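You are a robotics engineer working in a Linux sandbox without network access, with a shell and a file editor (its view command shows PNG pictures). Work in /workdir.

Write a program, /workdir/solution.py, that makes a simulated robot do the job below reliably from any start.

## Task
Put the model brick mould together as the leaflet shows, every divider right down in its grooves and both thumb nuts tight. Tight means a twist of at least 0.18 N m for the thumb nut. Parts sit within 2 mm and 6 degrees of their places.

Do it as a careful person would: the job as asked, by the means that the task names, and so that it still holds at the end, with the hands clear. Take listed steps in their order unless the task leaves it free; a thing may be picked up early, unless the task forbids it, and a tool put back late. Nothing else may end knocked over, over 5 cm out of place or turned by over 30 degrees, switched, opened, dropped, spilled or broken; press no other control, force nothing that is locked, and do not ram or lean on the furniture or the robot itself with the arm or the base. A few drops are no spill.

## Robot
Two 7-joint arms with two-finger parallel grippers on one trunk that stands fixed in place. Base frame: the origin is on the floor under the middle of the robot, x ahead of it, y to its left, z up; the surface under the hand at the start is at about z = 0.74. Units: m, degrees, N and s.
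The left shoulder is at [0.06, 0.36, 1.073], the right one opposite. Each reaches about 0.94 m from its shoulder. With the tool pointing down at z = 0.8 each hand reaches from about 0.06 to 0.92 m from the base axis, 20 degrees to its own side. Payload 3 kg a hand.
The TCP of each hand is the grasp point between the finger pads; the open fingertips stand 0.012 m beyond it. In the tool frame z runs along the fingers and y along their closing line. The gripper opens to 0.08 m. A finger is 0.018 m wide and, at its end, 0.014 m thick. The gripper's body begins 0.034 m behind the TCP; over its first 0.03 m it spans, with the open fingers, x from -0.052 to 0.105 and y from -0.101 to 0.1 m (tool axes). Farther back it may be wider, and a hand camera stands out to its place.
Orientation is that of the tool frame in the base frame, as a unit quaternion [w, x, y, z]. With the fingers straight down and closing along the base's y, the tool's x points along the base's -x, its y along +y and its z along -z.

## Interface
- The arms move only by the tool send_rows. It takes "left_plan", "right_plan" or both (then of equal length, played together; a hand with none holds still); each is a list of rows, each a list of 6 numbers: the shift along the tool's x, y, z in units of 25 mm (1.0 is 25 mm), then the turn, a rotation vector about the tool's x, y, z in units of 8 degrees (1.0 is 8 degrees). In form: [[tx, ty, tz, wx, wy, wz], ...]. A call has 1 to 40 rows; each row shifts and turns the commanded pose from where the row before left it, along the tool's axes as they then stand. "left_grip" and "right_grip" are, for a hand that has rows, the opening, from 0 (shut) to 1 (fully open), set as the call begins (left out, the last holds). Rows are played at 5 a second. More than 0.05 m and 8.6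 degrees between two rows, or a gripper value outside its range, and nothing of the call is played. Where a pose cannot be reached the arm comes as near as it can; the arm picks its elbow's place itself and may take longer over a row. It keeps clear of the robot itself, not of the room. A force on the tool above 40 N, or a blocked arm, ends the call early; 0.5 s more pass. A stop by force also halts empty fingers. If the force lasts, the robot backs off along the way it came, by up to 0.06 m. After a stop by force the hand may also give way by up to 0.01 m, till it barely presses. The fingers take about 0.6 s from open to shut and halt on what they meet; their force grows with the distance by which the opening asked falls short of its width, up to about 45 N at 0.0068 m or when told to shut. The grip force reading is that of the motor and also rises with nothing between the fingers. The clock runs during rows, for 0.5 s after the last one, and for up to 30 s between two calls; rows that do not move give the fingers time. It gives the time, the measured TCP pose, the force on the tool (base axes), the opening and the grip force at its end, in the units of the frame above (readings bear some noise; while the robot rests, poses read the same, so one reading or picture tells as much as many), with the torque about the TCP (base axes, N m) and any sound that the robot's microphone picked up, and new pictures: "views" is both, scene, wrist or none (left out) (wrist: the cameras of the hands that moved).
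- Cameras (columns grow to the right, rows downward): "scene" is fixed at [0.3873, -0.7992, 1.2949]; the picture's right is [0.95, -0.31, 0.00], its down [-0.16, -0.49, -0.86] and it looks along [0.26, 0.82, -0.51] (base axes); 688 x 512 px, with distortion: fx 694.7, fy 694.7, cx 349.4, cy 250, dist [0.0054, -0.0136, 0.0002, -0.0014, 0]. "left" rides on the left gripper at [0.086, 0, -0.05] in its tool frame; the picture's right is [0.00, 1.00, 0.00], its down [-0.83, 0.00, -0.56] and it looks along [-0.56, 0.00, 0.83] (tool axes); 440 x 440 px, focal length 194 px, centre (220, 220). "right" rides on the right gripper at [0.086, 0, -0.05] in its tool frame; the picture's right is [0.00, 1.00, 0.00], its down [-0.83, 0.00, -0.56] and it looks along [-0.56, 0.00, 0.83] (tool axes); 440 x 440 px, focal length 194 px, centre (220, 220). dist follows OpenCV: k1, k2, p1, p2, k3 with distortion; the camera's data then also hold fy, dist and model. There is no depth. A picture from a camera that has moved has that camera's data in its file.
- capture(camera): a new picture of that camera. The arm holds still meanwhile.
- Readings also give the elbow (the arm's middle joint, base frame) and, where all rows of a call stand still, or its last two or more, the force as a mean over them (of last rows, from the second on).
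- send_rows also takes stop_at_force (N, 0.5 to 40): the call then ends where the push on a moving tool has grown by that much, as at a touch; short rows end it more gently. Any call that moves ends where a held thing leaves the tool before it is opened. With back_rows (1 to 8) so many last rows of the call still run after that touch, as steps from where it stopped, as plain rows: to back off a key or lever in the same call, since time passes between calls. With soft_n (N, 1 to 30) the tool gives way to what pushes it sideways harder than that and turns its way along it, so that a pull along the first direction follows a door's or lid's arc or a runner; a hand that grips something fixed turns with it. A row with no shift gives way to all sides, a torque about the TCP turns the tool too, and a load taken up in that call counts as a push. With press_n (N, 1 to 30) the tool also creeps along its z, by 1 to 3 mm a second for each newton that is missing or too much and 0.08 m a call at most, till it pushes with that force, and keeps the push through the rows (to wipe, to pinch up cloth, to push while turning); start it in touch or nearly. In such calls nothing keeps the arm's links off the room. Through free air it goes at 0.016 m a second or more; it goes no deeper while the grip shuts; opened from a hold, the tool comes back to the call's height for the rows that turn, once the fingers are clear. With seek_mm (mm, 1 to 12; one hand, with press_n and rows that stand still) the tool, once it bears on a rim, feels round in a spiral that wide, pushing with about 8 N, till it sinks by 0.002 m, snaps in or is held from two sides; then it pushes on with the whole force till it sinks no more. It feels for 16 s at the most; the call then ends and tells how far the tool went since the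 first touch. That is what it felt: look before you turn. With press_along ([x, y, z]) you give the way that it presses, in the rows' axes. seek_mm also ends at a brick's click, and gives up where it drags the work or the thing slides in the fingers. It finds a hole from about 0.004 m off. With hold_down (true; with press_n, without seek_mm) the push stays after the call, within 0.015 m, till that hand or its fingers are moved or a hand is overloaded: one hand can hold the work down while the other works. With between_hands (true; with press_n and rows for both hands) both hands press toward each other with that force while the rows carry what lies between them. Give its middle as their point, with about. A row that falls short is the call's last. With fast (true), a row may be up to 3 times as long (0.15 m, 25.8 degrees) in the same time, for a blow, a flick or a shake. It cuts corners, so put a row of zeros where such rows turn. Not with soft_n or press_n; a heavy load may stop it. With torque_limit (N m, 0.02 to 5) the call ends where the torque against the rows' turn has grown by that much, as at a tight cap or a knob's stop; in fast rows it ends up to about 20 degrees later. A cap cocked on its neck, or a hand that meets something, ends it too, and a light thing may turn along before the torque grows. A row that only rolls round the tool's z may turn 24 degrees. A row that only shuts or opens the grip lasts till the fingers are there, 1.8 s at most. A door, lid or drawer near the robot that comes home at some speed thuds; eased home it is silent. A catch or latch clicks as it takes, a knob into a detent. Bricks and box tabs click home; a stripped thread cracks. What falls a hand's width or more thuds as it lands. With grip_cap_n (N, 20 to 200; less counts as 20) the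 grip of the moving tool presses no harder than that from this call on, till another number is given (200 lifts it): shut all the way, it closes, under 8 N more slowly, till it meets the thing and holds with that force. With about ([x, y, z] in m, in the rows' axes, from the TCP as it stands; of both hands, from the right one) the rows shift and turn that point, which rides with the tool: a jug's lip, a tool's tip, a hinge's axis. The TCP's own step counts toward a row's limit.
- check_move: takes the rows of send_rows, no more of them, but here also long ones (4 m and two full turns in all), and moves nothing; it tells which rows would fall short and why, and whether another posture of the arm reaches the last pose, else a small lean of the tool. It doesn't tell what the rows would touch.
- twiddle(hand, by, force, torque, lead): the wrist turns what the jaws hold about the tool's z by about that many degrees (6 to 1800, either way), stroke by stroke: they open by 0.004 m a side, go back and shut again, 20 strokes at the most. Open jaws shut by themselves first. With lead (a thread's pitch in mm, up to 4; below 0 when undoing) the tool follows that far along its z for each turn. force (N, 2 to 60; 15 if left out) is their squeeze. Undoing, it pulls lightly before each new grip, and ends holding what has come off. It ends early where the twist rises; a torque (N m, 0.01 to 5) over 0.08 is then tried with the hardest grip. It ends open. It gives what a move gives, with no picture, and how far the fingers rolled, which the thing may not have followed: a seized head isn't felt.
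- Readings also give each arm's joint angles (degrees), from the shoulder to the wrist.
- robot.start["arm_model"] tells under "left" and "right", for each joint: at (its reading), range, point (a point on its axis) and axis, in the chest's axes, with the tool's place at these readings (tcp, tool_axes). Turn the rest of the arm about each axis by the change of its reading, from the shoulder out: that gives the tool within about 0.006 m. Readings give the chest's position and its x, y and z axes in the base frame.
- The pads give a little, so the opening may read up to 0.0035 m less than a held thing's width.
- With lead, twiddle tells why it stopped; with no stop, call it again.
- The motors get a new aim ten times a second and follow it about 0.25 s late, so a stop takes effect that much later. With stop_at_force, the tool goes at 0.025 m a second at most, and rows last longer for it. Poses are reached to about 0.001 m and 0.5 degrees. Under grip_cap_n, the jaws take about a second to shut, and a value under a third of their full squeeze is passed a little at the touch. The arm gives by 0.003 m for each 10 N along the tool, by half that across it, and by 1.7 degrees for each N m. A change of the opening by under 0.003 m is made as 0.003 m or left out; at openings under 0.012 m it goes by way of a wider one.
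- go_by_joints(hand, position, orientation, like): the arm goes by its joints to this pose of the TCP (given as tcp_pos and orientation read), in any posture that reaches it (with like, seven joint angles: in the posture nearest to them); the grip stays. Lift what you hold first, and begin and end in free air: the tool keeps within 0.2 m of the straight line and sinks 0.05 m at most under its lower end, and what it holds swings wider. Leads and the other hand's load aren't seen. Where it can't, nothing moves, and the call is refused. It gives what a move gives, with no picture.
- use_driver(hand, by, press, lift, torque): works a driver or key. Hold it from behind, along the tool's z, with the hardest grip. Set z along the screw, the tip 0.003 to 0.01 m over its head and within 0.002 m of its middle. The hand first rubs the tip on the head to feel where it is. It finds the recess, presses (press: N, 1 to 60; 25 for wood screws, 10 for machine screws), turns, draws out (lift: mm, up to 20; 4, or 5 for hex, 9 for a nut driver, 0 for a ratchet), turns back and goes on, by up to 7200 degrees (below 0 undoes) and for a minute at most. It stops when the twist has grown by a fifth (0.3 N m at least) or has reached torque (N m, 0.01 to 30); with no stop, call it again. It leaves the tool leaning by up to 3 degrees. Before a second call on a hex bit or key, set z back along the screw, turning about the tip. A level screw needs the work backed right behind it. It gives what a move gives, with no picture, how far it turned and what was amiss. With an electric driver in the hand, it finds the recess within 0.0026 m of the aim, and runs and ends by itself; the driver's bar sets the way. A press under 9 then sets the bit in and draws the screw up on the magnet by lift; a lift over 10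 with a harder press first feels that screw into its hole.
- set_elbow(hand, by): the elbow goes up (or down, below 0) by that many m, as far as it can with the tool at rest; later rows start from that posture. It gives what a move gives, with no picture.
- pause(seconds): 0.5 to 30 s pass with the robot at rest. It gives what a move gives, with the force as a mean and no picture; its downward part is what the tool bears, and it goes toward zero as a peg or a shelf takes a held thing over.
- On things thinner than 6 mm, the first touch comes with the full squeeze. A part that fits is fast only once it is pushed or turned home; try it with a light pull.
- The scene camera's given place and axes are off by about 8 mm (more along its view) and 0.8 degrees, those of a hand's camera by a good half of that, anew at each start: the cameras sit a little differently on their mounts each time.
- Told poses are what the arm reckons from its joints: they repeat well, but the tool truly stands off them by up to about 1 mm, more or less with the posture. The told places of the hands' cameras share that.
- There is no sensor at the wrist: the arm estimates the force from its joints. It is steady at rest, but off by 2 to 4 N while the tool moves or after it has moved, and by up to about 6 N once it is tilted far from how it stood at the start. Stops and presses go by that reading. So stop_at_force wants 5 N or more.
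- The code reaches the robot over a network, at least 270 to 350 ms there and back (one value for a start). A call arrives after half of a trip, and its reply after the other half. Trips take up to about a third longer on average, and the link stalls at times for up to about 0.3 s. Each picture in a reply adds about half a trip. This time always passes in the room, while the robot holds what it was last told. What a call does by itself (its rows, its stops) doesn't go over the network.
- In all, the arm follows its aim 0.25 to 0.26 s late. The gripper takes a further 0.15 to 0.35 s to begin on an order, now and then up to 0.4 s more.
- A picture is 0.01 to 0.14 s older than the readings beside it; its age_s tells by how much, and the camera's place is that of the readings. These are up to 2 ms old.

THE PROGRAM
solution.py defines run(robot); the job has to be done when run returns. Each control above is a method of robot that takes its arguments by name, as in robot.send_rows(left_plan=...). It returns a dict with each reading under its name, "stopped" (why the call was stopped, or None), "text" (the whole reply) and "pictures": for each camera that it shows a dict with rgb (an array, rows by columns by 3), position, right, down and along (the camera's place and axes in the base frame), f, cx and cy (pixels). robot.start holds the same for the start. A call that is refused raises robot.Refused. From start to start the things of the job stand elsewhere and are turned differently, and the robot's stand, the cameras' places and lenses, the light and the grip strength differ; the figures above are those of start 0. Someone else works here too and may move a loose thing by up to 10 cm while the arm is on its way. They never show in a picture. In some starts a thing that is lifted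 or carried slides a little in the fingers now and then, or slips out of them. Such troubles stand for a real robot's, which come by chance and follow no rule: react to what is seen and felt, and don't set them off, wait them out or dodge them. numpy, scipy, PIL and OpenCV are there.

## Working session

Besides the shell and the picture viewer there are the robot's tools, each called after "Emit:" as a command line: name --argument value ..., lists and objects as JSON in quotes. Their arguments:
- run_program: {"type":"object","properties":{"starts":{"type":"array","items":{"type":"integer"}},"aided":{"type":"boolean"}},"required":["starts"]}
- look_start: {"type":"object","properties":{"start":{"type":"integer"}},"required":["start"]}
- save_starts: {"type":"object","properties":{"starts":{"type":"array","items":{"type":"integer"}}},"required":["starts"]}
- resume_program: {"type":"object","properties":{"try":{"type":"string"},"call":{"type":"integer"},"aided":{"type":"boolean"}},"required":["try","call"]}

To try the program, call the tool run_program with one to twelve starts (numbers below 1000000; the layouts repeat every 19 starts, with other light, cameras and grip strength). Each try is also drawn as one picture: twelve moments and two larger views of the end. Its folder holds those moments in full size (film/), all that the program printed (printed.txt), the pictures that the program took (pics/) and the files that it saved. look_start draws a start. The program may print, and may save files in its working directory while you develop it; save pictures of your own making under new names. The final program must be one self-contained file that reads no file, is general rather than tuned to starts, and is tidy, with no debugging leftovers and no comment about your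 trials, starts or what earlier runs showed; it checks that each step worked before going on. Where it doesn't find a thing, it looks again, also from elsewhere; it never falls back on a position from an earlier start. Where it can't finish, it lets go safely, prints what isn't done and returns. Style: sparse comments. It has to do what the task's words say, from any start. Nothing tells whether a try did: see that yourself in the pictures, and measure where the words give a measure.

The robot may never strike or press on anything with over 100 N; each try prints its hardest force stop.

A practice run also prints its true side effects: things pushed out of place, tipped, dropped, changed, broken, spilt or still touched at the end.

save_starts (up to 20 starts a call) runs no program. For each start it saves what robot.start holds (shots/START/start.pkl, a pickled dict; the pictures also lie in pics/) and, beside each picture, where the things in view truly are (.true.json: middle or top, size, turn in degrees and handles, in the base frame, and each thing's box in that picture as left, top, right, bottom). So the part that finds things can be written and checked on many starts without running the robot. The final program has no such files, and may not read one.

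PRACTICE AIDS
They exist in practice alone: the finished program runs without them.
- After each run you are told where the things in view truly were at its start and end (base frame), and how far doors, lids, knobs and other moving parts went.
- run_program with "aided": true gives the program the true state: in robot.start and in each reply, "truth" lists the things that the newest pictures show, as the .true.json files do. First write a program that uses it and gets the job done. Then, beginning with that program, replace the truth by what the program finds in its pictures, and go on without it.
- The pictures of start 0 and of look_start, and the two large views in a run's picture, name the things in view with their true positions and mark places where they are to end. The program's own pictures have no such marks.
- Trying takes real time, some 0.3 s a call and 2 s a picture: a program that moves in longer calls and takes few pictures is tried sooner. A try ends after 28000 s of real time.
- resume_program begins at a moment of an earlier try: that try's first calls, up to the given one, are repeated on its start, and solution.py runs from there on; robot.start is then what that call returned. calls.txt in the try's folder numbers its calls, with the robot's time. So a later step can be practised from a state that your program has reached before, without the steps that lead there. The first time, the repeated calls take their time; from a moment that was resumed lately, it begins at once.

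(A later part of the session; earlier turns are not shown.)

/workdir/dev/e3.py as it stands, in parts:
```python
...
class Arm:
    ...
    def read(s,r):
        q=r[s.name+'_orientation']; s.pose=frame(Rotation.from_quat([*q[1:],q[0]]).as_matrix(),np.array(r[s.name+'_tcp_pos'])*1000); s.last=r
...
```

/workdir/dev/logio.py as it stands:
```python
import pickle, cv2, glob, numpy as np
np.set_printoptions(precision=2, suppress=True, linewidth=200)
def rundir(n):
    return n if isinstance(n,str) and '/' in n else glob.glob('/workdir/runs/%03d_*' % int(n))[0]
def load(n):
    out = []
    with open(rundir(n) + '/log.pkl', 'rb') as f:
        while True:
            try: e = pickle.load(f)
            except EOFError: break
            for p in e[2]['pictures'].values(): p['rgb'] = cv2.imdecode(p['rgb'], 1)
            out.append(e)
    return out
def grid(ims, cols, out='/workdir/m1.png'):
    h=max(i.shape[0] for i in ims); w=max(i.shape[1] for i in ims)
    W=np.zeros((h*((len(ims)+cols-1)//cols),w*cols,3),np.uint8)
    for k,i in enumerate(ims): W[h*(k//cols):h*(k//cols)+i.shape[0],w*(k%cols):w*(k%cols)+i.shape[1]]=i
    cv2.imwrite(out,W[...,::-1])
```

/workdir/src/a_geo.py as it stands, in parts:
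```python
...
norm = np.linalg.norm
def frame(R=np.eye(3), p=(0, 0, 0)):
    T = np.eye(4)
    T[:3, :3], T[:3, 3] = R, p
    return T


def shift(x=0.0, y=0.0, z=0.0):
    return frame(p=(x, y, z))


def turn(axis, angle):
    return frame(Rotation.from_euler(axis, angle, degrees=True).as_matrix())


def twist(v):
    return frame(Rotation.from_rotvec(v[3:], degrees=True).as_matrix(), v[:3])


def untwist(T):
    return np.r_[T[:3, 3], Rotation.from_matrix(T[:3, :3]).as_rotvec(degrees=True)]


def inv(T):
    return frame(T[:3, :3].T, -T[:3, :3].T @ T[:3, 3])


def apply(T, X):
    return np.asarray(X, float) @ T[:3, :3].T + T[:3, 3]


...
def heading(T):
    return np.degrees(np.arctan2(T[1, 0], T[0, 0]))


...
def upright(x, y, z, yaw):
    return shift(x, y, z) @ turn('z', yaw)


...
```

```bash
cd /workdir; python3 - <<'E'
import sys; sys.path[:0]=['dev','src']
from logio import *; from a_geo import *
MOUNT = frame(Rotation.from_matrix(np.array([[0,1,0],[-.827,0,-.5622],[-.5622,0,.827]]).T).as_matrix(),(86,0,-50))
def tcp(r,h):
    q=r[h+'_orientation'];return frame(Rotation.from_quat(q[1:]+q[:1]).as_matrix(),np.array(r[h+'_tcp_pos'])*1000)
def cam(p): return frame(Rotation.from_matrix(np.array([p['right'],p['down'],p['along']]).T).as_matrix(),p['position']*1000)
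def diff(A,B): return np.r_[A[:3,3]-B[:3,3],untwist(A@inv(B))[3:]]
for s in (4,0):
  L=load(f'runs/005_start{s}')
  aim={h:tcp(L[0][2],h) for h in('left','right')}
  for h in aim: print('start',h,diff(cam(L[0][2]['pictures'][h])@inv(MOUNT),aim[h]))
  for n,k,r in L[1:]:
    if n!='capture':
        last=r
        for h in aim:
            for row in k.get(h+'_plan',[]): aim[h]=aim[h]@twist(np.array(row)*[25,25,25,8,8,8])
        continue
    h=k['camera'];C=cam(r['pictures'][h])@inv(MOUNT)
    print(s,h,'tcp-aim',diff(tcp(last,h),aim[h]),'cam-aim',diff(C,aim[h]))
E
```

```text
start left [-0.41 -1.22  0.15 -0.06  0.02 -0.02]
start right [ 0.55 -0.15  1.08 -0.01 -0.06 -0.03]
4 right tcp-aim [ 1.02  0.6  -0.53 -0.23  0.11 -0.11] cam-aim [ 1.66  0.43  0.94 -0.03 -0.04 -0.03]
4 right tcp-aim [ 0.55  0.55  0.21  0.13 -0.12 -0.08] cam-aim [ 1.54  0.48  1.6   0.09 -0.09 -0.17]
4 right tcp-aim [ 0.37  0.62  0.05 -0.02 -0.04 -0.14] cam-aim [ 1.3   0.81  0.96 -0.08  0.02 -0.05]
4 right tcp-aim [ 0.59 -0.21  0.68 -0.1  -0.02 -0.1 ] cam-aim [ 1.35 -0.5   1.57 -0.13  0.09 -0.2 ]
4 right tcp-aim [ 0.4  -0.13 -0.09 -0.08  0.08  0.16] cam-aim [ 0.96  0.06  0.82 -0.13  0.02  0.15]
4 right tcp-aim [ 0.3   2.16  0.44 -0.09 -0.06 -0.1 ] cam-aim [ 1.52  1.53  1.27 -0.06 -0.11 -0.06]
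4 right tcp-aim [ 0.8   0.86  0.35 -0.03 -0.28 -0.29] cam-aim [ 1.17  1.28  1.38 -0.09 -0.33 -0.14]
4 right tcp-aim [0.67 1.15 0.81 0.15 0.07 0.01] cam-aim [1.52 1.02 1.89 0.12 0.06 0.01]
4 right tcp-aim [-0.23  1.17 -0.35 -0.06 -0.15 -0.23] cam-aim [ 0.74  0.9   0.34 -0.1  -0.18 -0.19]
4 left tcp-aim [-0.68  0.3  -0.43  0.11  0.11  0.23] cam-aim [-0.81 -1.46  0.   -0.06 -0.09  0.13]
4 left tcp-aim [-0.25 -0.15  0.41 -0.07  0.03  0.2 ] cam-aim [-0.58 -1.37 -0.21  0.02  0.04  0.03]
4 left tcp-aim [-0.73 -0.82  0.05  0.02 -0.02 -0.02] cam-aim [-0.9  -2.13 -0.12  0.08 -0.03 -0.06]
4 left tcp-aim [-0.71 -0.29  0.38 -0.07  0.03 -0.17] cam-aim [-0.88 -0.76  0.22 -0.1   0.05 -0.08]
4 left tcp-aim [-0.9   0.53  0.21  0.   -0.16  0.16] cam-aim [-0.75 -0.76  0.68  0.02 -0.13  0.02]
4 left tcp-aim [-1.   -0.96  0.54  0.09  0.03 -0.25] cam-aim [-0.85 -1.12  0.28  0.11  0.16 -0.25]
4 left tcp-aim [-1.2  -0.06 -0.15  0.03  0.06  0.17] cam-aim [-0.36 -1.81  0.21 -0.02  0.    0.2 ]
4 left tcp-aim [-0.73 -0.25  0.41 -0.19  0.18 -0.23] cam-aim [-0.93 -1.05  0.4  -0.17  0.11 -0.02]
4 left tcp-aim [-1.13 -0.17 -0.45 -0.41 -0.08  0.33] cam-aim [-1.17 -1.65  0.14 -0.36 -0.11  0.24]
start left [-1.25  0.19  0.12  0.01  0.05 -0.06]
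start right [-0.04 -0.73  0.94  0.    0.04  0.05]
0 right tcp-aim [ 0.34 -0.32  0.57 -0.11  0.01 -0.18] cam-aim [-0.08 -0.94  1.21  0.02 -0.03 -0.08]
0 right tcp-aim [-0.09  0.18  0.01 -0.18 -0.02 -0.18] cam-aim [-0.32 -0.22  1.28 -0.2   0.08 -0.1 ]
0 right tcp-aim [-0.   -0.34  1.15 -0.07  0.36 -0.17] cam-aim [-0.05 -0.59  1.81 -0.12  0.36  0.06]
0 right tcp-aim [ 0.61 -1.2   1.18  0.07 -0.08  0.2 ] cam-aim [ 0.18 -1.7   1.85  0.1  -0.05  0.11]
0 right tcp-aim [-0.05 -0.41 -0.09 -0.16  0.01  0.21] cam-aim [ 0.02 -1.25  1.79 -0.02 -0.04  0.06]
0 right tcp-aim [ 0.53 -0.74  1.04 -0.12 -0.03  0.18] cam-aim [-0.19 -1.57  1.8  -0.08  0.14  0.25]
0 right tcp-aim [ 0.86 -0.93  0.45  0.1   0.05 -0.12] cam-aim [-0.04 -1.25  2.05 -0.2   0.01 -0.05]
0 right tcp-aim [-0.27 -0.34  0.21  0.01 -0.26  0.21] cam-aim [ 0.07 -1.87  0.83  0.05 -0.14 -0.02]
0 right tcp-aim [ 0.28 -0.59  0.05  0.18 -0.18 -0.16] cam-aim [-0.08 -1.1   1.02  0.1  -0.15  0.12]
0 left tcp-aim [0.04 1.08 0.27 0.01 0.23 0.05] cam-aim [-1.09  1.09  0.05 -0.02  0.22 -0.04]
0 left tcp-aim [-0.08  0.41  0.41  0.24  0.03 -0.14] cam-aim [-1.46 -0.2   0.36  0.24  0.06 -0.07]
0 left tcp-aim [-0.23  0.4   0.65 -0.08 -0.03  0.27] cam-aim [-1.03  0.31  0.67 -0.09  0.06  0.03]
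0 left tcp-aim [ 0.63 -0.53  0.28  0.19 -0.08 -0.11] cam-aim [-1.48  0.83 -0.89  0.14 -0.03 -0.11]
0 left tcp-aim [ 0.15  1.11 -0.09  0.   -0.   -0.04] cam-aim [-1.02  0.92  0.25 -0.02  0.06  0.07]
0 left tcp-aim [-0.43 -1.56  0.24  0.01 -0.16 -0.36] cam-aim [-0.9   0.36 -0.01 -0.18  0.01 -0.31]
0 left tcp-aim [ 0.24  1.23  0.15 -0.2  -0.14 -0.04] cam-aim [-0.56  1.07  0.31 -0.19 -0.12 -0.07]
0 left tcp-aim [ 0.63 -0.44  0.21 -0.05 -0.25  0.02] cam-aim [-0.11 -0.55  0.42 -0.07 -0.27 -0.05]
0 left tcp-aim [-0.09 -0.88 -0.45 -0.2  -0.15  0.04] cam-aim [-1.18 -0.41 -0.18 -0.11 -0.03 -0.22]
```

```bash
cd /workdir; cat > src/b_shape.py <<'E'


# ---------------------------------------------------------------- shapes

def box(length, width, z0, z1, x=0.0, y=0.0):
    return np.array([[x - length / 2, y - width / 2, z0], [x + length / 2, y + width / 2, z1]])


def corners(b):
    return np.array(list(itertools.product(*b.T)))


class Shape:
    """Boxes less cuts, with upright posts (x, y, radius, z0, z1) and bores of the same form."""

    def __init__(self, solids=(), cuts=(), posts=(), bores=(), pitch=2.0):
        self.posts, self.pitch = list(posts), pitch
        self.boxes, samples = [], []
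        if solids:
            samples += self._carve(list(solids), list(cuts))
        for sense, group in ((1, posts), (-1, bores)):
            for x, y, r, z0, z1 in group:
                for z, up in ((z0, -1), (z1, 1)):
                    for a in np.linspace(0, 2 * np.pi, max(12, int(6.3 * r / pitch)), endpoint=False):
                        out = np.array([np.cos(a), np.sin(a), 0])
                        samples.append((out * r + [x, y, z], [-out[1], out[0], 0], out * sense, [0, 0, up], 1))
        self.points, self.along, self.face_a, self.face_b, self.convex = (
            np.array(c, float) for c in zip(*samples))
        cores = [box(r * k, r * m, z0, z1, x, y) for x, y, r, z0, z1 in posts
                 for k, m in ((1.9, 0.6), (1.41, 1.41), (0.6, 1.9))]
        self.boxes = np.array(self.boxes + cores)
        self.bounds = np.array([self.points.min(0), self.points.max(0)])
        self.middle = self.bounds.mean(0)

    def _carve(self, solids, cuts):
        grid = [np.unique(np.round([b[:, k] for b in solids + cuts], 3)) for k in range(3)]
        mids = np.stack(np.meshgrid(*[(g[1:] + g[:-1]) / 2 for g in grid], indexing='ij'), -1)
        inside = lambda b: ((mids > b[0]) & (mids < b[1])).all(-1)
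        full = np.any([inside(b) for b in solids], 0)
        for b in cuts:
            full &= ~inside(b)
        left = full.copy()
        while left.any():
            lo = np.argwhere(left)[0]
            hi = lo + 1
            for k in range(3):
                while hi[k] < full.shape[k] and full[tuple(
                        slice(lo[m], hi[m] + (m == k)) for m in range(3))].all():
                    hi[k] += 1
            left[tuple(slice(a, b) for a, b in zip(lo, hi))] = False
            self.boxes.append([[grid[k][i[k]] for k in range(3)] for i in (lo, hi)])
        samples, axes = [], np.eye(3)
        for k in range(3):
            a, b = (k + 1) % 3, (k + 2) % 3
            cells = np.pad(full, 1).transpose(k, a, b)
            for i, j in itertools.product(range(len(grid[a])), range(len(grid[b]))):
                quads = [tuple(q.ravel()) for q in cells[1:-1, i:i + 2, j:j + 2]]
                start = 0
                for quad, run in itertools.groupby(quads):
                    end = start + len(list(run))
                    lo, hi, start = grid[k][start], grid[k][end], end
                    if sum(quad) % 2 == 0:
                        continue
                    convex = sum(quad) == 1
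                    odd = quad.index(convex)
                    side = np.array([1 - 2 * (odd // 2), 1 - 2 * (odd % 2)]) * (1 if convex else -1)
                    n = max(2, int((hi - lo) / self.pitch))
                    for t in lo + (np.arange(n) + 0.5) * (hi - lo) / n:
                        samples.append((axes[k] * t + axes[a] * grid[a][i] + axes[b] * grid[b][j],
                                        axes[k], axes[a] * side[0], axes[b] * side[1], convex))
        return samples

    def edges(self, eye):
        """Edge points facing the eye, their direction, and the outward direction of outline points."""
        ray = eye - self.points
        ray /= norm(ray, axis=1, keepdims=True)
        a, b = (ray * self.face_a).sum(1), (ray * self.face_b).sum(1)
        keep = np.where(self.convex > 0, np.maximum(a, b), np.minimum(a, b)) > 0.03
        points, along = [self.points[keep]], [self.along[keep]]
        out, rim = [(self.face_a + self.face_b)[keep] / 1.414], [(np.minimum(a, b) < 0.03)[keep]]
        for x, y, r, z0, z1 in self.posts:
            d = eye[:2] - (x, y)
            if norm(d) > 1.5 * r:
                z = np.arange(z0 + 1, z1 - 0.9, self.pitch / 2)
                for sign in (-1, 1):
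                    angle = np.arctan2(d[1], d[0]) + sign * np.arccos(r / norm(d))
                    n = np.tile([np.cos(angle), np.sin(angle), 0], (len(z), 1))
                    points.append(n * r + np.c_[0 * z + x, 0 * z + y, z])
                    along.append(np.tile([0.0, 0, 1], (len(z), 1)))
                    out.append(n)
                    rim.append(np.ones(len(z), bool))
        return tuple(np.concatenate(c) for c in (points, along, out, rim))


def hidden(eye, points, boxes):
    """Which of the points lie behind or in one of the boxes, seen from the eye."""
    d = points - eye
    d[np.abs(d) < 1e-9] = 1e-9
    t0, t1 = ((boxes[None, :, k] - eye) / d[:, None] for k in (0, 1))
    near, far = np.minimum(t0, t1).max(2), np.maximum(t0, t1).min(2)
    return ((near < far) & (near < 1) & (far > 0)).any(1)


TABLE = 740.0
DECK = 16.0
SLOTS = (-76.0, -38.0, 0.0, 38.0, 76.0)
STUDS = (-98.0, 98.0)
RAILS = (-25.0, 25.0)
STUD_TOP = 55.0

PLATE = Shape([box(240, 100, 0, DECK)],
              [box(173, 7, 12, DECK)] + [box(230, 15, 12, DECK, y=y) for y in RAILS],
              [(x, 0, 3.9, DECK, STUD_TOP) for x in STUDS], pitch=3.0)
SPINE = Shape([box(169, 4, 0, 29)], [box(5, 4, 16, 29, x) for x in SLOTS])
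RAIL = Shape([box(226, 12, 0, 29)],
             [box(5, 4, 0, 29, x, 4) for x in SLOTS] + [box(20, 12, 24, 29, x) for x in STUDS])
DIVIDER = Shape([box(45, 4, 0, 25), box(20, 4, 25, 39)], [box(5, 4, 0, 12.5)], pitch=1.2)
BAR = Shape([box(74, 18, 0, 9)], bores=[(0, 0, 4.8, 0, 9)], pitch=1.5)
NUT = Shape(posts=[(0, 0, 9, 0, 14), (0, 0, 13, 14, 27)], pitch=1.5)
E
cat > src/c_view.py <<'E'


# ---------------------------------------------------------------- pictures

MOUNT = shift(86, 0, -50) @ turn('y', -34.2) @ turn('z', 90)


def hand_boxes(gap):
    g = gap / 2
    return np.array([[[-60, -105, -120], [36, 105, -33]]] + [
        np.sort(np.array([[-x, s * (g + y0), z0], [x, s * (g + y1), z1]]), 0) for s in (-1, 1)
        for x, y0, y1, z0, z1 in ((10, 0, 16.5, -9, 13), (11, 4, 24, -20, -6), (12, 6, 28, -40, -17))])


class View:
    """One picture of a hand camera. `tool` is the hand's told pose at that moment."""

    def __init__(self, arm, picture, gap):
        self.arm, self.gap, self.rgb = arm, gap, picture['rgb']
        axes = np.array([picture[k] for k in ('right', 'down', 'along')]).T
        told = frame(Rotation.from_matrix(axes).as_matrix(), np.array(picture['position']) * 1000)
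        self.tool = told @ inv(MOUNT)
        self.f, self.centre = picture['f'], np.array([picture['cx'], picture['cy']]) - 0.5
        self.smooth = cv2.GaussianBlur(self.rgb.astype(np.float32), (0, 0), 0.6)
        self.size = np.array(self.rgb.shape[1::-1])
        self.drift = np.eye(4)

    @property
    def hand(self):
        return self.tool @ self.drift

    @property
    def camera(self):
        return self.hand @ self.arm.mount

    def project(self, X):
        q = apply(inv(self.camera), X)
        return q[..., :2] / np.maximum(q[..., 2:], 1.0) * self.f + self.centre

    def rays(self, uv):
        uv = np.asarray(uv, float)
        return np.concatenate([(uv - self.centre) / self.f, np.ones(uv.shape[:-1] + (1,))], -1) @ self.camera[:3, :3].T

    def ground(self, uv, z):
        eye, d = self.camera[:3, 3], self.rays(uv)
        return eye + d * (z - eye[2]) / np.minimum(d[..., 2:], -1e-3)

    def sees(self, X, others=(), border=4, fingers=True):
        eye, uv = self.camera[:3, 3], self.project(X)
        ok = ((uv > border) & (uv < self.size - 1 - border)).all(1) & (apply(inv(self.camera), X)[:, 2] > 15)
        hand = hand_boxes(self.gap)[:None if fingers else 1]
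        for boxes, pose in [(hand, self.hand)] + [(s.boxes, T) for s, T in others]:
            back = inv(pose)
            ok[ok] = ~hidden(apply(back, eye), apply(back, X[ok]), boxes)
        return ok

    def outline(self, shape, pose, others=(), fingers=True):
        """Visible edge points: place in the shape, pixel, outward normal, and whether on the outline."""
        eye = self.camera[:3, 3]
        points, along, out, rim = shape.edges(apply(inv(pose), eye))
        ok = self.sees(apply(pose, points + 0.25 * out), [(shape, pose), *others], fingers=fingers)
        points, along, out, rim = points[ok], along[ok], out[ok], rim[ok]
        uv = self.project(apply(pose, points))
        t = self.project(apply(pose, points + 0.1 * along)) - uv
        length = norm(t, axis=1) * 10 * shape.pitch
        n = np.c_[-t[:, 1], t[:, 0]] / (norm(t, axis=1, keepdims=True) + 1e-9)
        n *= np.where(((self.project(apply(pose, points + 0.1 * out)) - uv) * n).sum(1) < 0, -1, 1)[:, None]
        ok = length > 0.4
        return points[ok], uv[ok], n[ok], rim[ok], np.minimum(length[ok], 3.0) / 3.0

    def profiles(self, image, uv, n, offsets):
        t = np.c_[-n[:, 1], n[:, 0]]
        total = 0
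        for s in (-1.0, 0.0, 1.0):
            at = (uv + s * t)[:, None] + offsets[None, :, None] * n[:, None]
            total = total + cv2.remap(image, at.astype(np.float32), None, cv2.INTER_CUBIC, borderMode=cv2.BORDER_REPLICATE)
        return total.reshape(len(uv), len(offsets), -1) / 3

    def snap_to_edges(self, uv, n, reach):
        """Offset along n to the most likely edge, and that edge's contrast."""
        offsets = np.arange(-reach - 1.5, reach + 1.51, 0.5)
        p = self.profiles(self.smooth, uv, n, offsets)
        slope, offsets = norm(p[:, 2:] - p[:, :-2], axis=2), offsets[1:-1]
        mid = slope[:, 1:-1]
        peak = (mid >= slope[:, :-2]) & (mid > slope[:, 2:])
        merit = peak * np.minimum(mid, 20 + 0.25 * mid) * np.exp(-(offsets[1:-1] / reach) ** 2)
        k, rows = merit.argmax(1) + 1, np.arange(len(uv))
        a, b, c = slope[rows, k - 1], slope[rows, k], slope[rows, k + 1]
        fine = 0.25 * (a - c) / np.minimum(a - 2 * b + c, -1e-6)
        return offsets[k] + np.clip(fine, -0.25, 0.25), b * (merit.max(1) > 0)

    def pull(self, X, n):
        """Pixels along n for each mm that X moves."""
        q = apply(inv(self.camera), X)
        g = np.c_[n, -(n * q[:, :2]).sum(1) / q[:, 2]] * self.f / q[:, 2:]
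        return g @ self.camera[:3, :3].T


def jacobian(g, X, pose):
    """Change of the pixel offsets when the points X ride on a small twist of `pose`."""
    g = g @ pose[:3, :3]
    return np.c_[g, np.cross(apply(inv(pose), X), g) * np.pi / 180]


def measure(view, shape, pose, others, reach, fingers=True):
    points, uv, n, rim, share = view.outline(shape, pose, others, fingers)
    if not len(points):
        return np.zeros((0, 3)), np.zeros((0, 3)), np.zeros(0), np.zeros(0), np.zeros(0)
    offset, contrast = view.snap_to_edges(uv, n, reach)
    weight = share * np.clip((contrast - 4) / 12, 0, 1) / (1 + (offset / (0.3 * reach)) ** 2) ** 2
    X = apply(pose, points)
    return X, view.pull(X, n), offset, weight, share
E
cat > dev/viz.py <<'E'
import sys; sys.path[:0]=['/workdir/dev','/workdir/src']
from logio import *
import types
def lib(files=('a_geo','b_shape','c_view')):
    src=''.join(open(f'/workdir/src/{f}.py').read() for f in files)
    m=types.ModuleType('lib'); exec(compile(src,'lib','exec'),m.__dict__); return m
def draw(view,items,scale=2,crop=None,fingers=True):
    im=cv2.resize(view.rgb,None,fx=scale,fy=scale,interpolation=cv2.INTER_CUBIC)
    for k,(s,T) in enumerate(items):
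        _,uv,n,rim,_=view.outline(s,T,[x for j,x in enumerate(items) if j!=k],fingers)[:5]
        for (u,v),r in zip((uv+0.5)*scale-0.5,rim):
            cv2.circle(im,(int(u*8+.5),int(v*8+.5)),6,(255,0,0) if r else (0,255,0),-1,cv2.LINE_AA,3)
    if crop is not None: im=im[crop[1]*scale:crop[3]*scale,crop[0]*scale:crop[2]*scale]
    return im
def views_of(m,L):
    arms={h:types.SimpleNamespace(mount=m.MOUNT.copy(),name=h) for h in('left','right')}
    V=[]
    for n,k,r in L:
        if 'left_finger_gap' in r: last=r
        for h,p in r['pictures'].items():
            if h in arms: V.append(m.View(arms[h],p,last[h+'_finger_gap']*1000))
    return arms,V
E
cat > dev/cal1.py <<'E'
from viz import *
m=lib(); globals().update({k:v for k,v in m.__dict__.items() if not k.startswith('__')})
def calib(views,P,sd=(0.3,0.3,0.3,0.02,0.02,0.02),sched=(14,10,8,6,4,3,2,2,2),zs=0.5,PL=PLATE):
    arm=views[0].arm; P0=P.copy()
    for reach in sched:
      for it in range(2):
        N=12+6*len(views); H=np.zeros((N,N)); b=np.zeros(N); rs=[]
        for i,v in enumerate(views):
            X,g,o,w,sh=measure(v,PL,P,(),reach)
            J=np.zeros((len(X),N)); J[:,:6]=jacobian(g,X,P); J[:,6:12]=-jacobian(g,X,v.camera); J[:,12+6*i:18+6*i]=-jacobian(g,X,v.hand)
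            w=w/max(1,reach/2)**2
            H+=J.T@(J*w[:,None]); b+=J.T@(w*o); rs.append((w.sum()/sh.sum(),np.sqrt((w*o*o).sum()/w.sum())))
        sig=np.r_[50,50,zs,.02,.02,20, [5]*3,[.6]*3, np.tile(sd,len(views))]
        x=np.concatenate([untwist(inv(P0)@P),untwist(inv(MOUNT)@arm.mount)]+[untwist(v.drift) for v in views])
        d=np.linalg.solve(H+np.diag(sig**-2),b-x/sig**2)
        P=P@twist(d[:6]); arm.mount=arm.mount@twist(d[6:12])
        for i,v in enumerate(views): v.drift=v.drift@twist(d[12+6*i:18+6*i])
    return P,np.array(rs),np.sqrt(np.diag(np.linalg.inv(H+np.diag(sig**-2))))[:12]
if __name__=='__main__':
  for s in (4,0,2,11,13,17):
    L=load(f'runs/005_start{s}'); arms,V=views_of(m,L); V=V[2:]
    t=[t for t in L[0][2]['truth'] if t['name']=='mould plate'][0]
    for h in arms:
        vs=[v for v in V if v.arm.name==h]
        P,rs,sd=calib(vs,upright(t['centre'][0]*1000,t['centre'][1]*1000,740,t['yaw']))
        print(s,h,P[:3,3]-[t['centre'][0]*1000,t['centre'][1]*1000,740],'%.2f'%(heading(P)-t['yaw']),'mount',arms[h].mount[:3,3]-MOUNT[:3,3],untwist(inv(MOUNT)@arms[h].mount)[3:],rs.mean(0),'drift',np.std([untwist(v.drift) for v in vs],0)[:3],sd[:3],sd[6:9])
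        if s==4 and h=='right': grid([draw(v,[(PLATE,P)]) for v in vs[::2][:4]],2)
E
cd /workdir && time python3 dev/cal1.py
```

```text
4 left [ 1.29 -0.72  0.41] 0.51 mount [ 0.92 -3.94 -0.38] [-0.01  0.23  0.18] [0.42 0.35] drift [0.13 0.22 0.46] [0.14 0.16 0.37] [0.37 0.31 0.3 ]
4 right [ 1.34 -0.69  1.16] 0.11 mount [-4.57  1.73  6.51] [ 0.16 -0.31  0.19] [0.51 0.3 ] drift [0.26 0.16 0.14] [0.13 0.14 0.36] [0.32 0.3  0.3 ]
0 left [-1.08  0.13  0.38] -0.64 mount [-1.92  3.82  0.43] [-0.63  0.24 -0.12] [0.51 0.3 ] drift [0.16 0.15 0.16] [0.14 0.14 0.36] [0.32 0.31 0.3 ]
0 right [-0.15 -1.43  1.11] -0.68 mount [ 0.81 -1.11  4.2 ] [0.16 0.33 0.05] [0.55 0.28] drift [0.26 0.13 0.13] [0.12 0.15 0.36] [0.34 0.29 0.29]
2 left [0.75 0.07 0.55] -0.32 mount [ 0.05 -3.3   4.76] [-0.29 -0.31 -0.51] [0.53 0.29] drift [0.18 0.19 0.13] [0.13 0.15 0.36] [0.34 0.3  0.3 ]
2 right [ 0.77 -0.43  0.97] -0.26 mount [ 2.77 -2.86 -3.61] [-0.4  -0.12  0.26] [0.46 0.32] drift [0.29 0.17 0.24] [0.14 0.15 0.37] [0.35 0.32 0.3 ]
11 left [-0.22 -1.26  0.18] 0.47 mount [-1.48  3.37 -4.8 ] [-0.44  0.23 -0.17] [0.52 0.3 ] drift [0.24 0.19 0.14] [0.14 0.15 0.37] [0.36 0.31 0.3 ]
11 right [ 1.32 -1.08  0.95] 0.35 mount [ 7.62  3.45 -6.4 ] [-0.46  0.07 -0.2 ] [0.43 0.33] drift [0.26 0.22 0.23] [0.14 0.16 0.37] [0.36 0.32 0.3 ]
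13 left [-0.4   1.07  0.49] 0.12 mount [ 2.28 -0.42 -1.6 ] [ 0.01  0.87 -0.85] [0.48 0.32] drift [0.19 0.15 0.35] [0.14 0.15 0.37] [0.36 0.31 0.3 ]
13 right [-2.08 -0.27  0.77] -0.34 mount [-4.23  5.37  2.71] [-0.22 -0.35 -0.3 ] [0.5  0.31] drift [0.25 0.11 0.19] [0.13 0.15 0.37] [0.31 0.3  0.3 ]
17 left [ 0.32 -1.56  0.31] 0.90 mount [ 8.19  0.18 -0.35] [ 0.07  0.32 -0.21] [0.43 0.34] drift [0.13 0.1  0.18] [0.14 0.14 0.37] [0.37 0.32 0.3 ]
17 right [1.   0.16 0.76] 0.33 mount [ 1.7  -6.98 -1.24] [-0.3   0.07 -0.63] [0.52 0.3 ] drift [0.22 0.17 0.2 ] [0.13 0.16 0.37] [0.36 0.3  0.3 ]
real	0m16.646s
user	0m31.788s
sys	0m0.211s
```

View /workdir/m1.png

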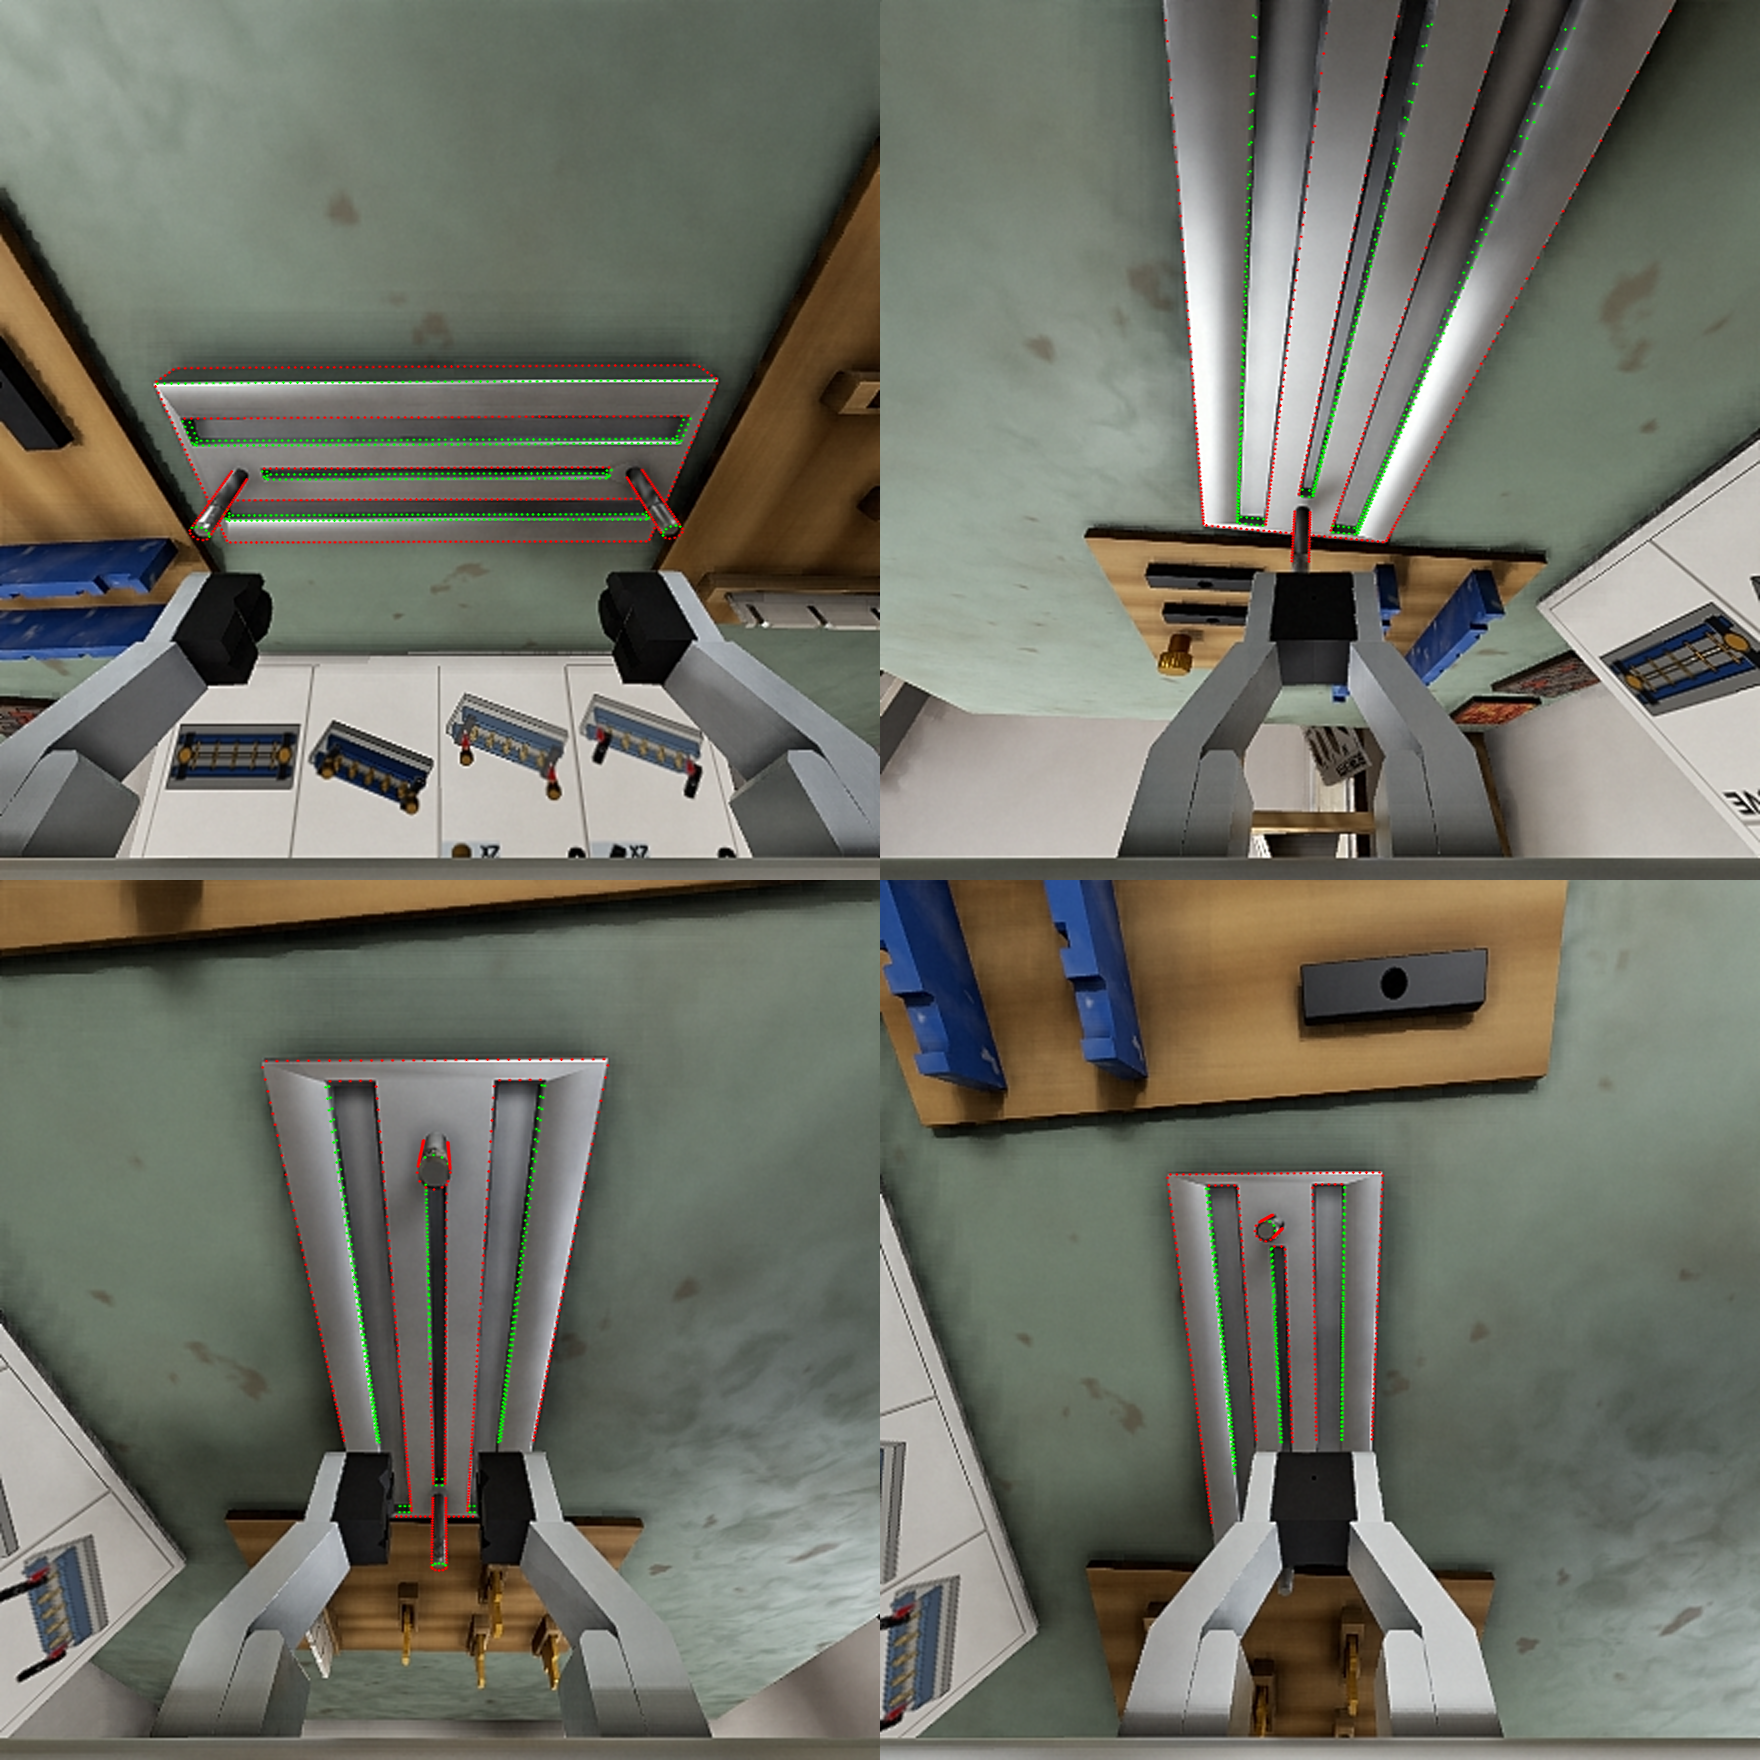

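```bash
cd /workdir; export OMP_NUM_THREADS=1 OPENBLAS_NUM_THREADS=1; cat > dev/cal2.py <<'E'
from cal1 import *
ims=[];C={}
for s in (4,0,2,11,13,17):
    L=load(f'runs/005_start{s}'); arms,V=views_of(m,L); V=V[2:]
    t=[t for t in L[0][2]['truth'] if t['name']=='mould plate'][0]
    for h in arms:
        vs=[v for v in V if v.arm.name==h]
        P,rs,sd=calib(vs,upright(t['centre'][0]*1000,t['centre'][1]*1000,740,t['yaw']),zs=1.5)
        C[s,h]=(arms[h].mount,P,[v.drift for v in vs]); print(s,h,P[2,3])
        v=vs[2]; k=8
        y,z=np.meshgrid(np.arange(-26*k,26*k)/k,np.arange(18*k,-36*k,-1)/k)
        X=np.stack([0*y+8.8,y,z],-1); uv=v.project(apply(v.hand,X))
        im=cv2.remap(v.rgb,uv.astype(np.float32),None,cv2.INTER_CUBIC); im=(255*(im/255)**0.6).astype(np.uint8)
        for a in range(-20,21,10): im[::4,(a+26)*k]=(255,0,0)
        for a in range(-30,11,10): im[(18-a)*k,::4]=(255,0,0)
        ims.append(im)
grid(ims,4); pickle.dump(C,open('dev/cal.pkl','wb'))
E
python3 dev/cal2.py | tr '\n' ' '
```

```text
4 left 741.0294646045776 4 right 742.7604600765696 0 left 740.9471421144848 0 right 742.241264772887 2 left 741.1433096209787 2 right 742.0881179667691 11 left 740.4478443229874 11 right 742.2240368244536 13 left 741.1272049176547 13 right 741.787919953036 17 left 738.863068828422 17 right 741.6368317195419 
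```

View /workdir/m1.png

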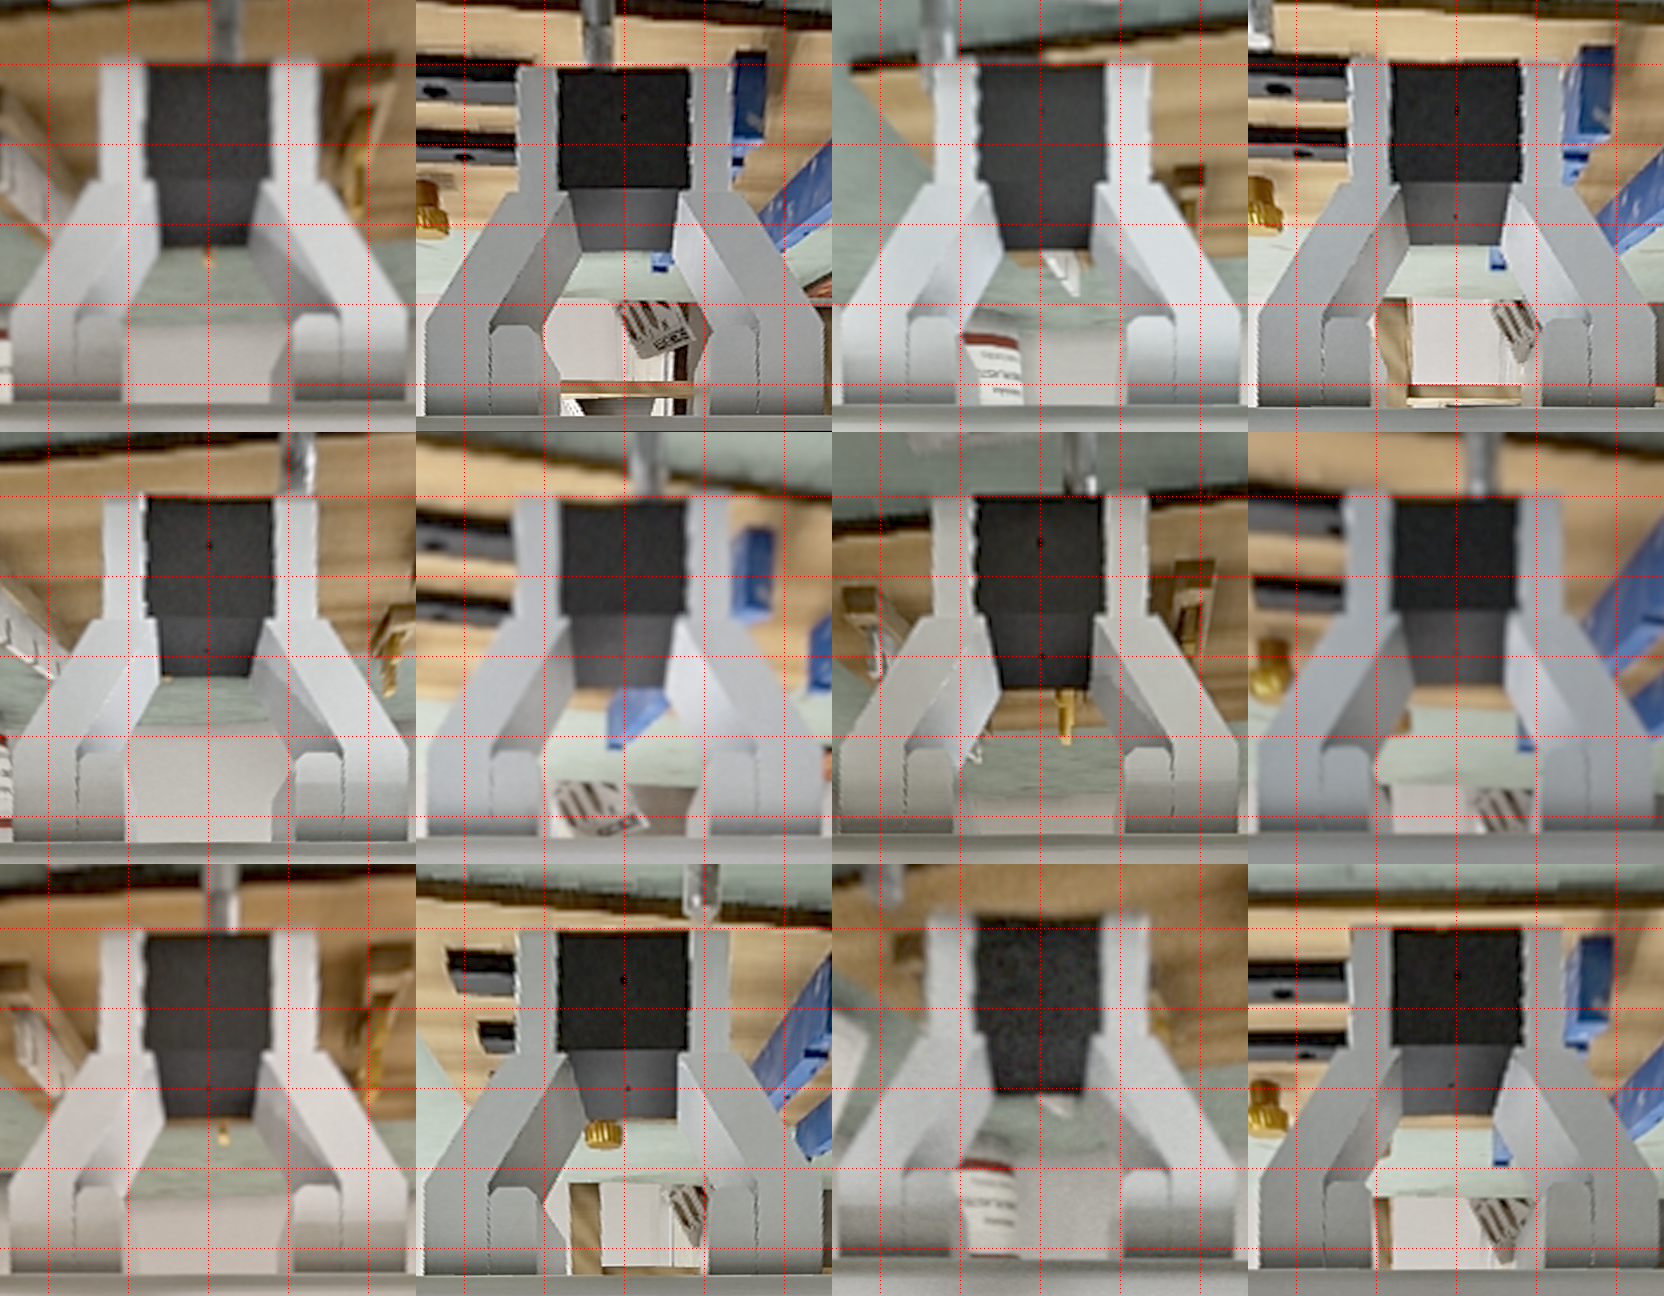

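```bash
cd /workdir; export OMP_NUM_THREADS=1 OPENBLAS_NUM_THREADS=1; cat > dev/cal3.py <<'E'
from cal1 import *
from scipy.optimize import least_squares
C=pickle.load(open('dev/cal.pkl','rb'))
def pads(gap,q):
    X,Y,TIP,BACK=q; P=[];N=[];K=[]
    for s in (-1,1):
        for z in np.arange(-3,9,1.5): P.append((X,s*(gap/2+Y),z)); N.append((0,s,0)); K.append(0)
        for y in np.arange(1.5,6.6,1): P.append((X,s*(gap/2+y),TIP)); N.append((0,0,1)); K.append(1)
        for y in np.arange(1.5,5.6,1): P.append((-X,s*(gap/2+y),BACK)); N.append((0,0,-1)); K.append(2)
    return np.array(P),np.array(N,float),np.array(K)
q0=np.array([8.8,7.9,10.2,-5]); D=[]; PL=[]
for s in (4,0,2,11,13,17):
    L=load(f'runs/005_start{s}'); arms,V=views_of(m,L); V=V[2:]
    for h in arms:
        arms[h].mount,P,dr=C[s,h]; vs=[v for v in V if v.arm.name==h]
        if (s,h)==(17,'left'): continue
        for v,d in zip(vs,dr):
            v.drift=d
            p,n,k=pads(v.gap,q0); X=apply(v.hand,p); uv=v.project(X)
            t=v.project(apply(v.hand,p+0.1*np.cross(n,[1,0,0])))-uv; nn=np.c_[-t[:,1],t[:,0]]/norm(t,axis=1)[:,None]
            o,c=v.snap_to_edges(uv,nn,3); D.append((v,uv+nn*o[:,None],nn,c>12,k,(s,h)))
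            pts,uv,n,rim,sh=v.outline(PLATE,P); o,c=v.snap_to_edges(uv,n,2.5); g=v.pull(apply(P,pts),n)@P[:3,:3]
            PL.append(np.c_[pts,g,o,c,rim])
def res(q,D=D): return np.concatenate([((v.project(apply(v.hand,pads(v.gap,q)[0]))-u)*nn).sum(1)[ok] for v,u,nn,ok,k,_ in D])
o=least_squares(res,q0,loss='soft_l1',f_scale=0.3); print(o.x,np.std(o.fun),np.median(abs(o.fun)))
for key in sorted({d[5] for d in D}):
    DD=[d for d in D if d[5]==key]; r=res(o.x,DD); k=np.concatenate([d[4][d[3]] for d in DD]); print(key,np.array([np.median(r[k==j]) for j in (1,2)]),end=';')
print()
A=np.concatenate(PL); p=np.abs(A[:,:3]); g=A[:,3:6]*np.sign(A[:,:3]+1e-9)
for ax,vals in((1,(3.5,17.5,32.5,50)),(0,(86.5,115,120))):
  for val in vals:
    for z in (0,12,16):
      for rim in (0,1):
        sel=(abs(p[:,ax]-val)<1e-3)&(abs(p[:,2]-z)<1e-3)&(A[:,7]>8)&(A[:,8]==rim)
        if sel.sum()>100:
            J=g[sel][:,[ax,2]]; r=least_squares(lambda x:J@x-A[sel,6],[0,0],loss='cauchy',f_scale=0.3)
            print('xy'[ax],val,'z',z,'rim',rim,sel.sum(),r.x,'mad %.2f'%np.median(abs(r.fun)),'med off %.2f'%np.median(A[sel,6]))
E
python3 dev/cal3.py
```

```text
[11.04  8.19  8.38 -3.87] 0.8055947898369659 0.4981285823884992
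(0, 'left') [ 0.35 -0.47];(0, 'right') [0.87 0.13];(2, 'left') [0.15 0.44];(2, 'right') [-0.64 -0.14];(4, 'left') [ 0.24 -1.16];(4, 'right') [-0.76  2.05];(11, 'left') [-0.01 -0.57];(11, 'right') [ 0.18 -0.96];(13, 'left') [-0.9   0.94];(13, 'right') [-0.58  1.08];(17, 'right') [ 0.5  -0.36];
y 3.5 z 12 rim 0 4895 [0.41 0.79] mad 0.54 med off -0.55
y 3.5 z 16 rim 0 4951 [-0.11  0.02] mad 0.37 med off 0.14
y 3.5 z 16 rim 1 5507 [-0.03  0.08] mad 0.22 med off 0.09
y 17.5 z 12 rim 0 5430 [-0.29  0.68] mad 0.55 med off -0.45
y 17.5 z 16 rim 0 5440 [0.15 0.17] mad 0.21 med off 0.09
y 17.5 z 16 rim 1 8181 [0.02 0.12] mad 0.18 med off 0.07
y 32.5 z 12 rim 0 8467 [0.06 1.16] mad 0.55 med off -0.08
y 32.5 z 16 rim 0 8434 [-0.34 -0.2 ] mad 0.44 med off 0.27
y 32.5 z 16 rim 1 4959 [-0.68 -1.23] mad 0.32 med off 0.08
y 50 z 0 rim 1 3647 [-0.23 -0.41] mad 0.30 med off -0.14
y 50 z 16 rim 0 4384 [ 0.18 -0.6 ] mad 0.51 med off 0.45
y 50 z 16 rim 1 9239 [ 0.12 -0.38] mad 0.18 med off -0.08
x 86.5 z 12 rim 0 142 [ 0.8  -0.65] mad 0.93 med off -0.41
x 86.5 z 16 rim 0 212 [ 0.02 -0.18] mad 0.53 med off 0.03
x 115 z 12 rim 0 898 [ 0.2  -0.87] mad 0.73 med off -0.30
x 115 z 16 rim 0 1071 [-0.18  0.31] mad 0.35 med off 0.08
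x 115 z 16 rim 1 444 [-0.11  0.12] mad 0.19 med off 0.19
x 120 z 0 rim 1 823 [-0.28 -0.38] mad 0.26 med off -0.20
x 120 z 16 rim 0 847 [ 0.22 -0.35] mad 0.27 med off 0.48
x 120 z 16 rim 1 4064 [0.13 0.06] mad 0.23 med off 0.18
```

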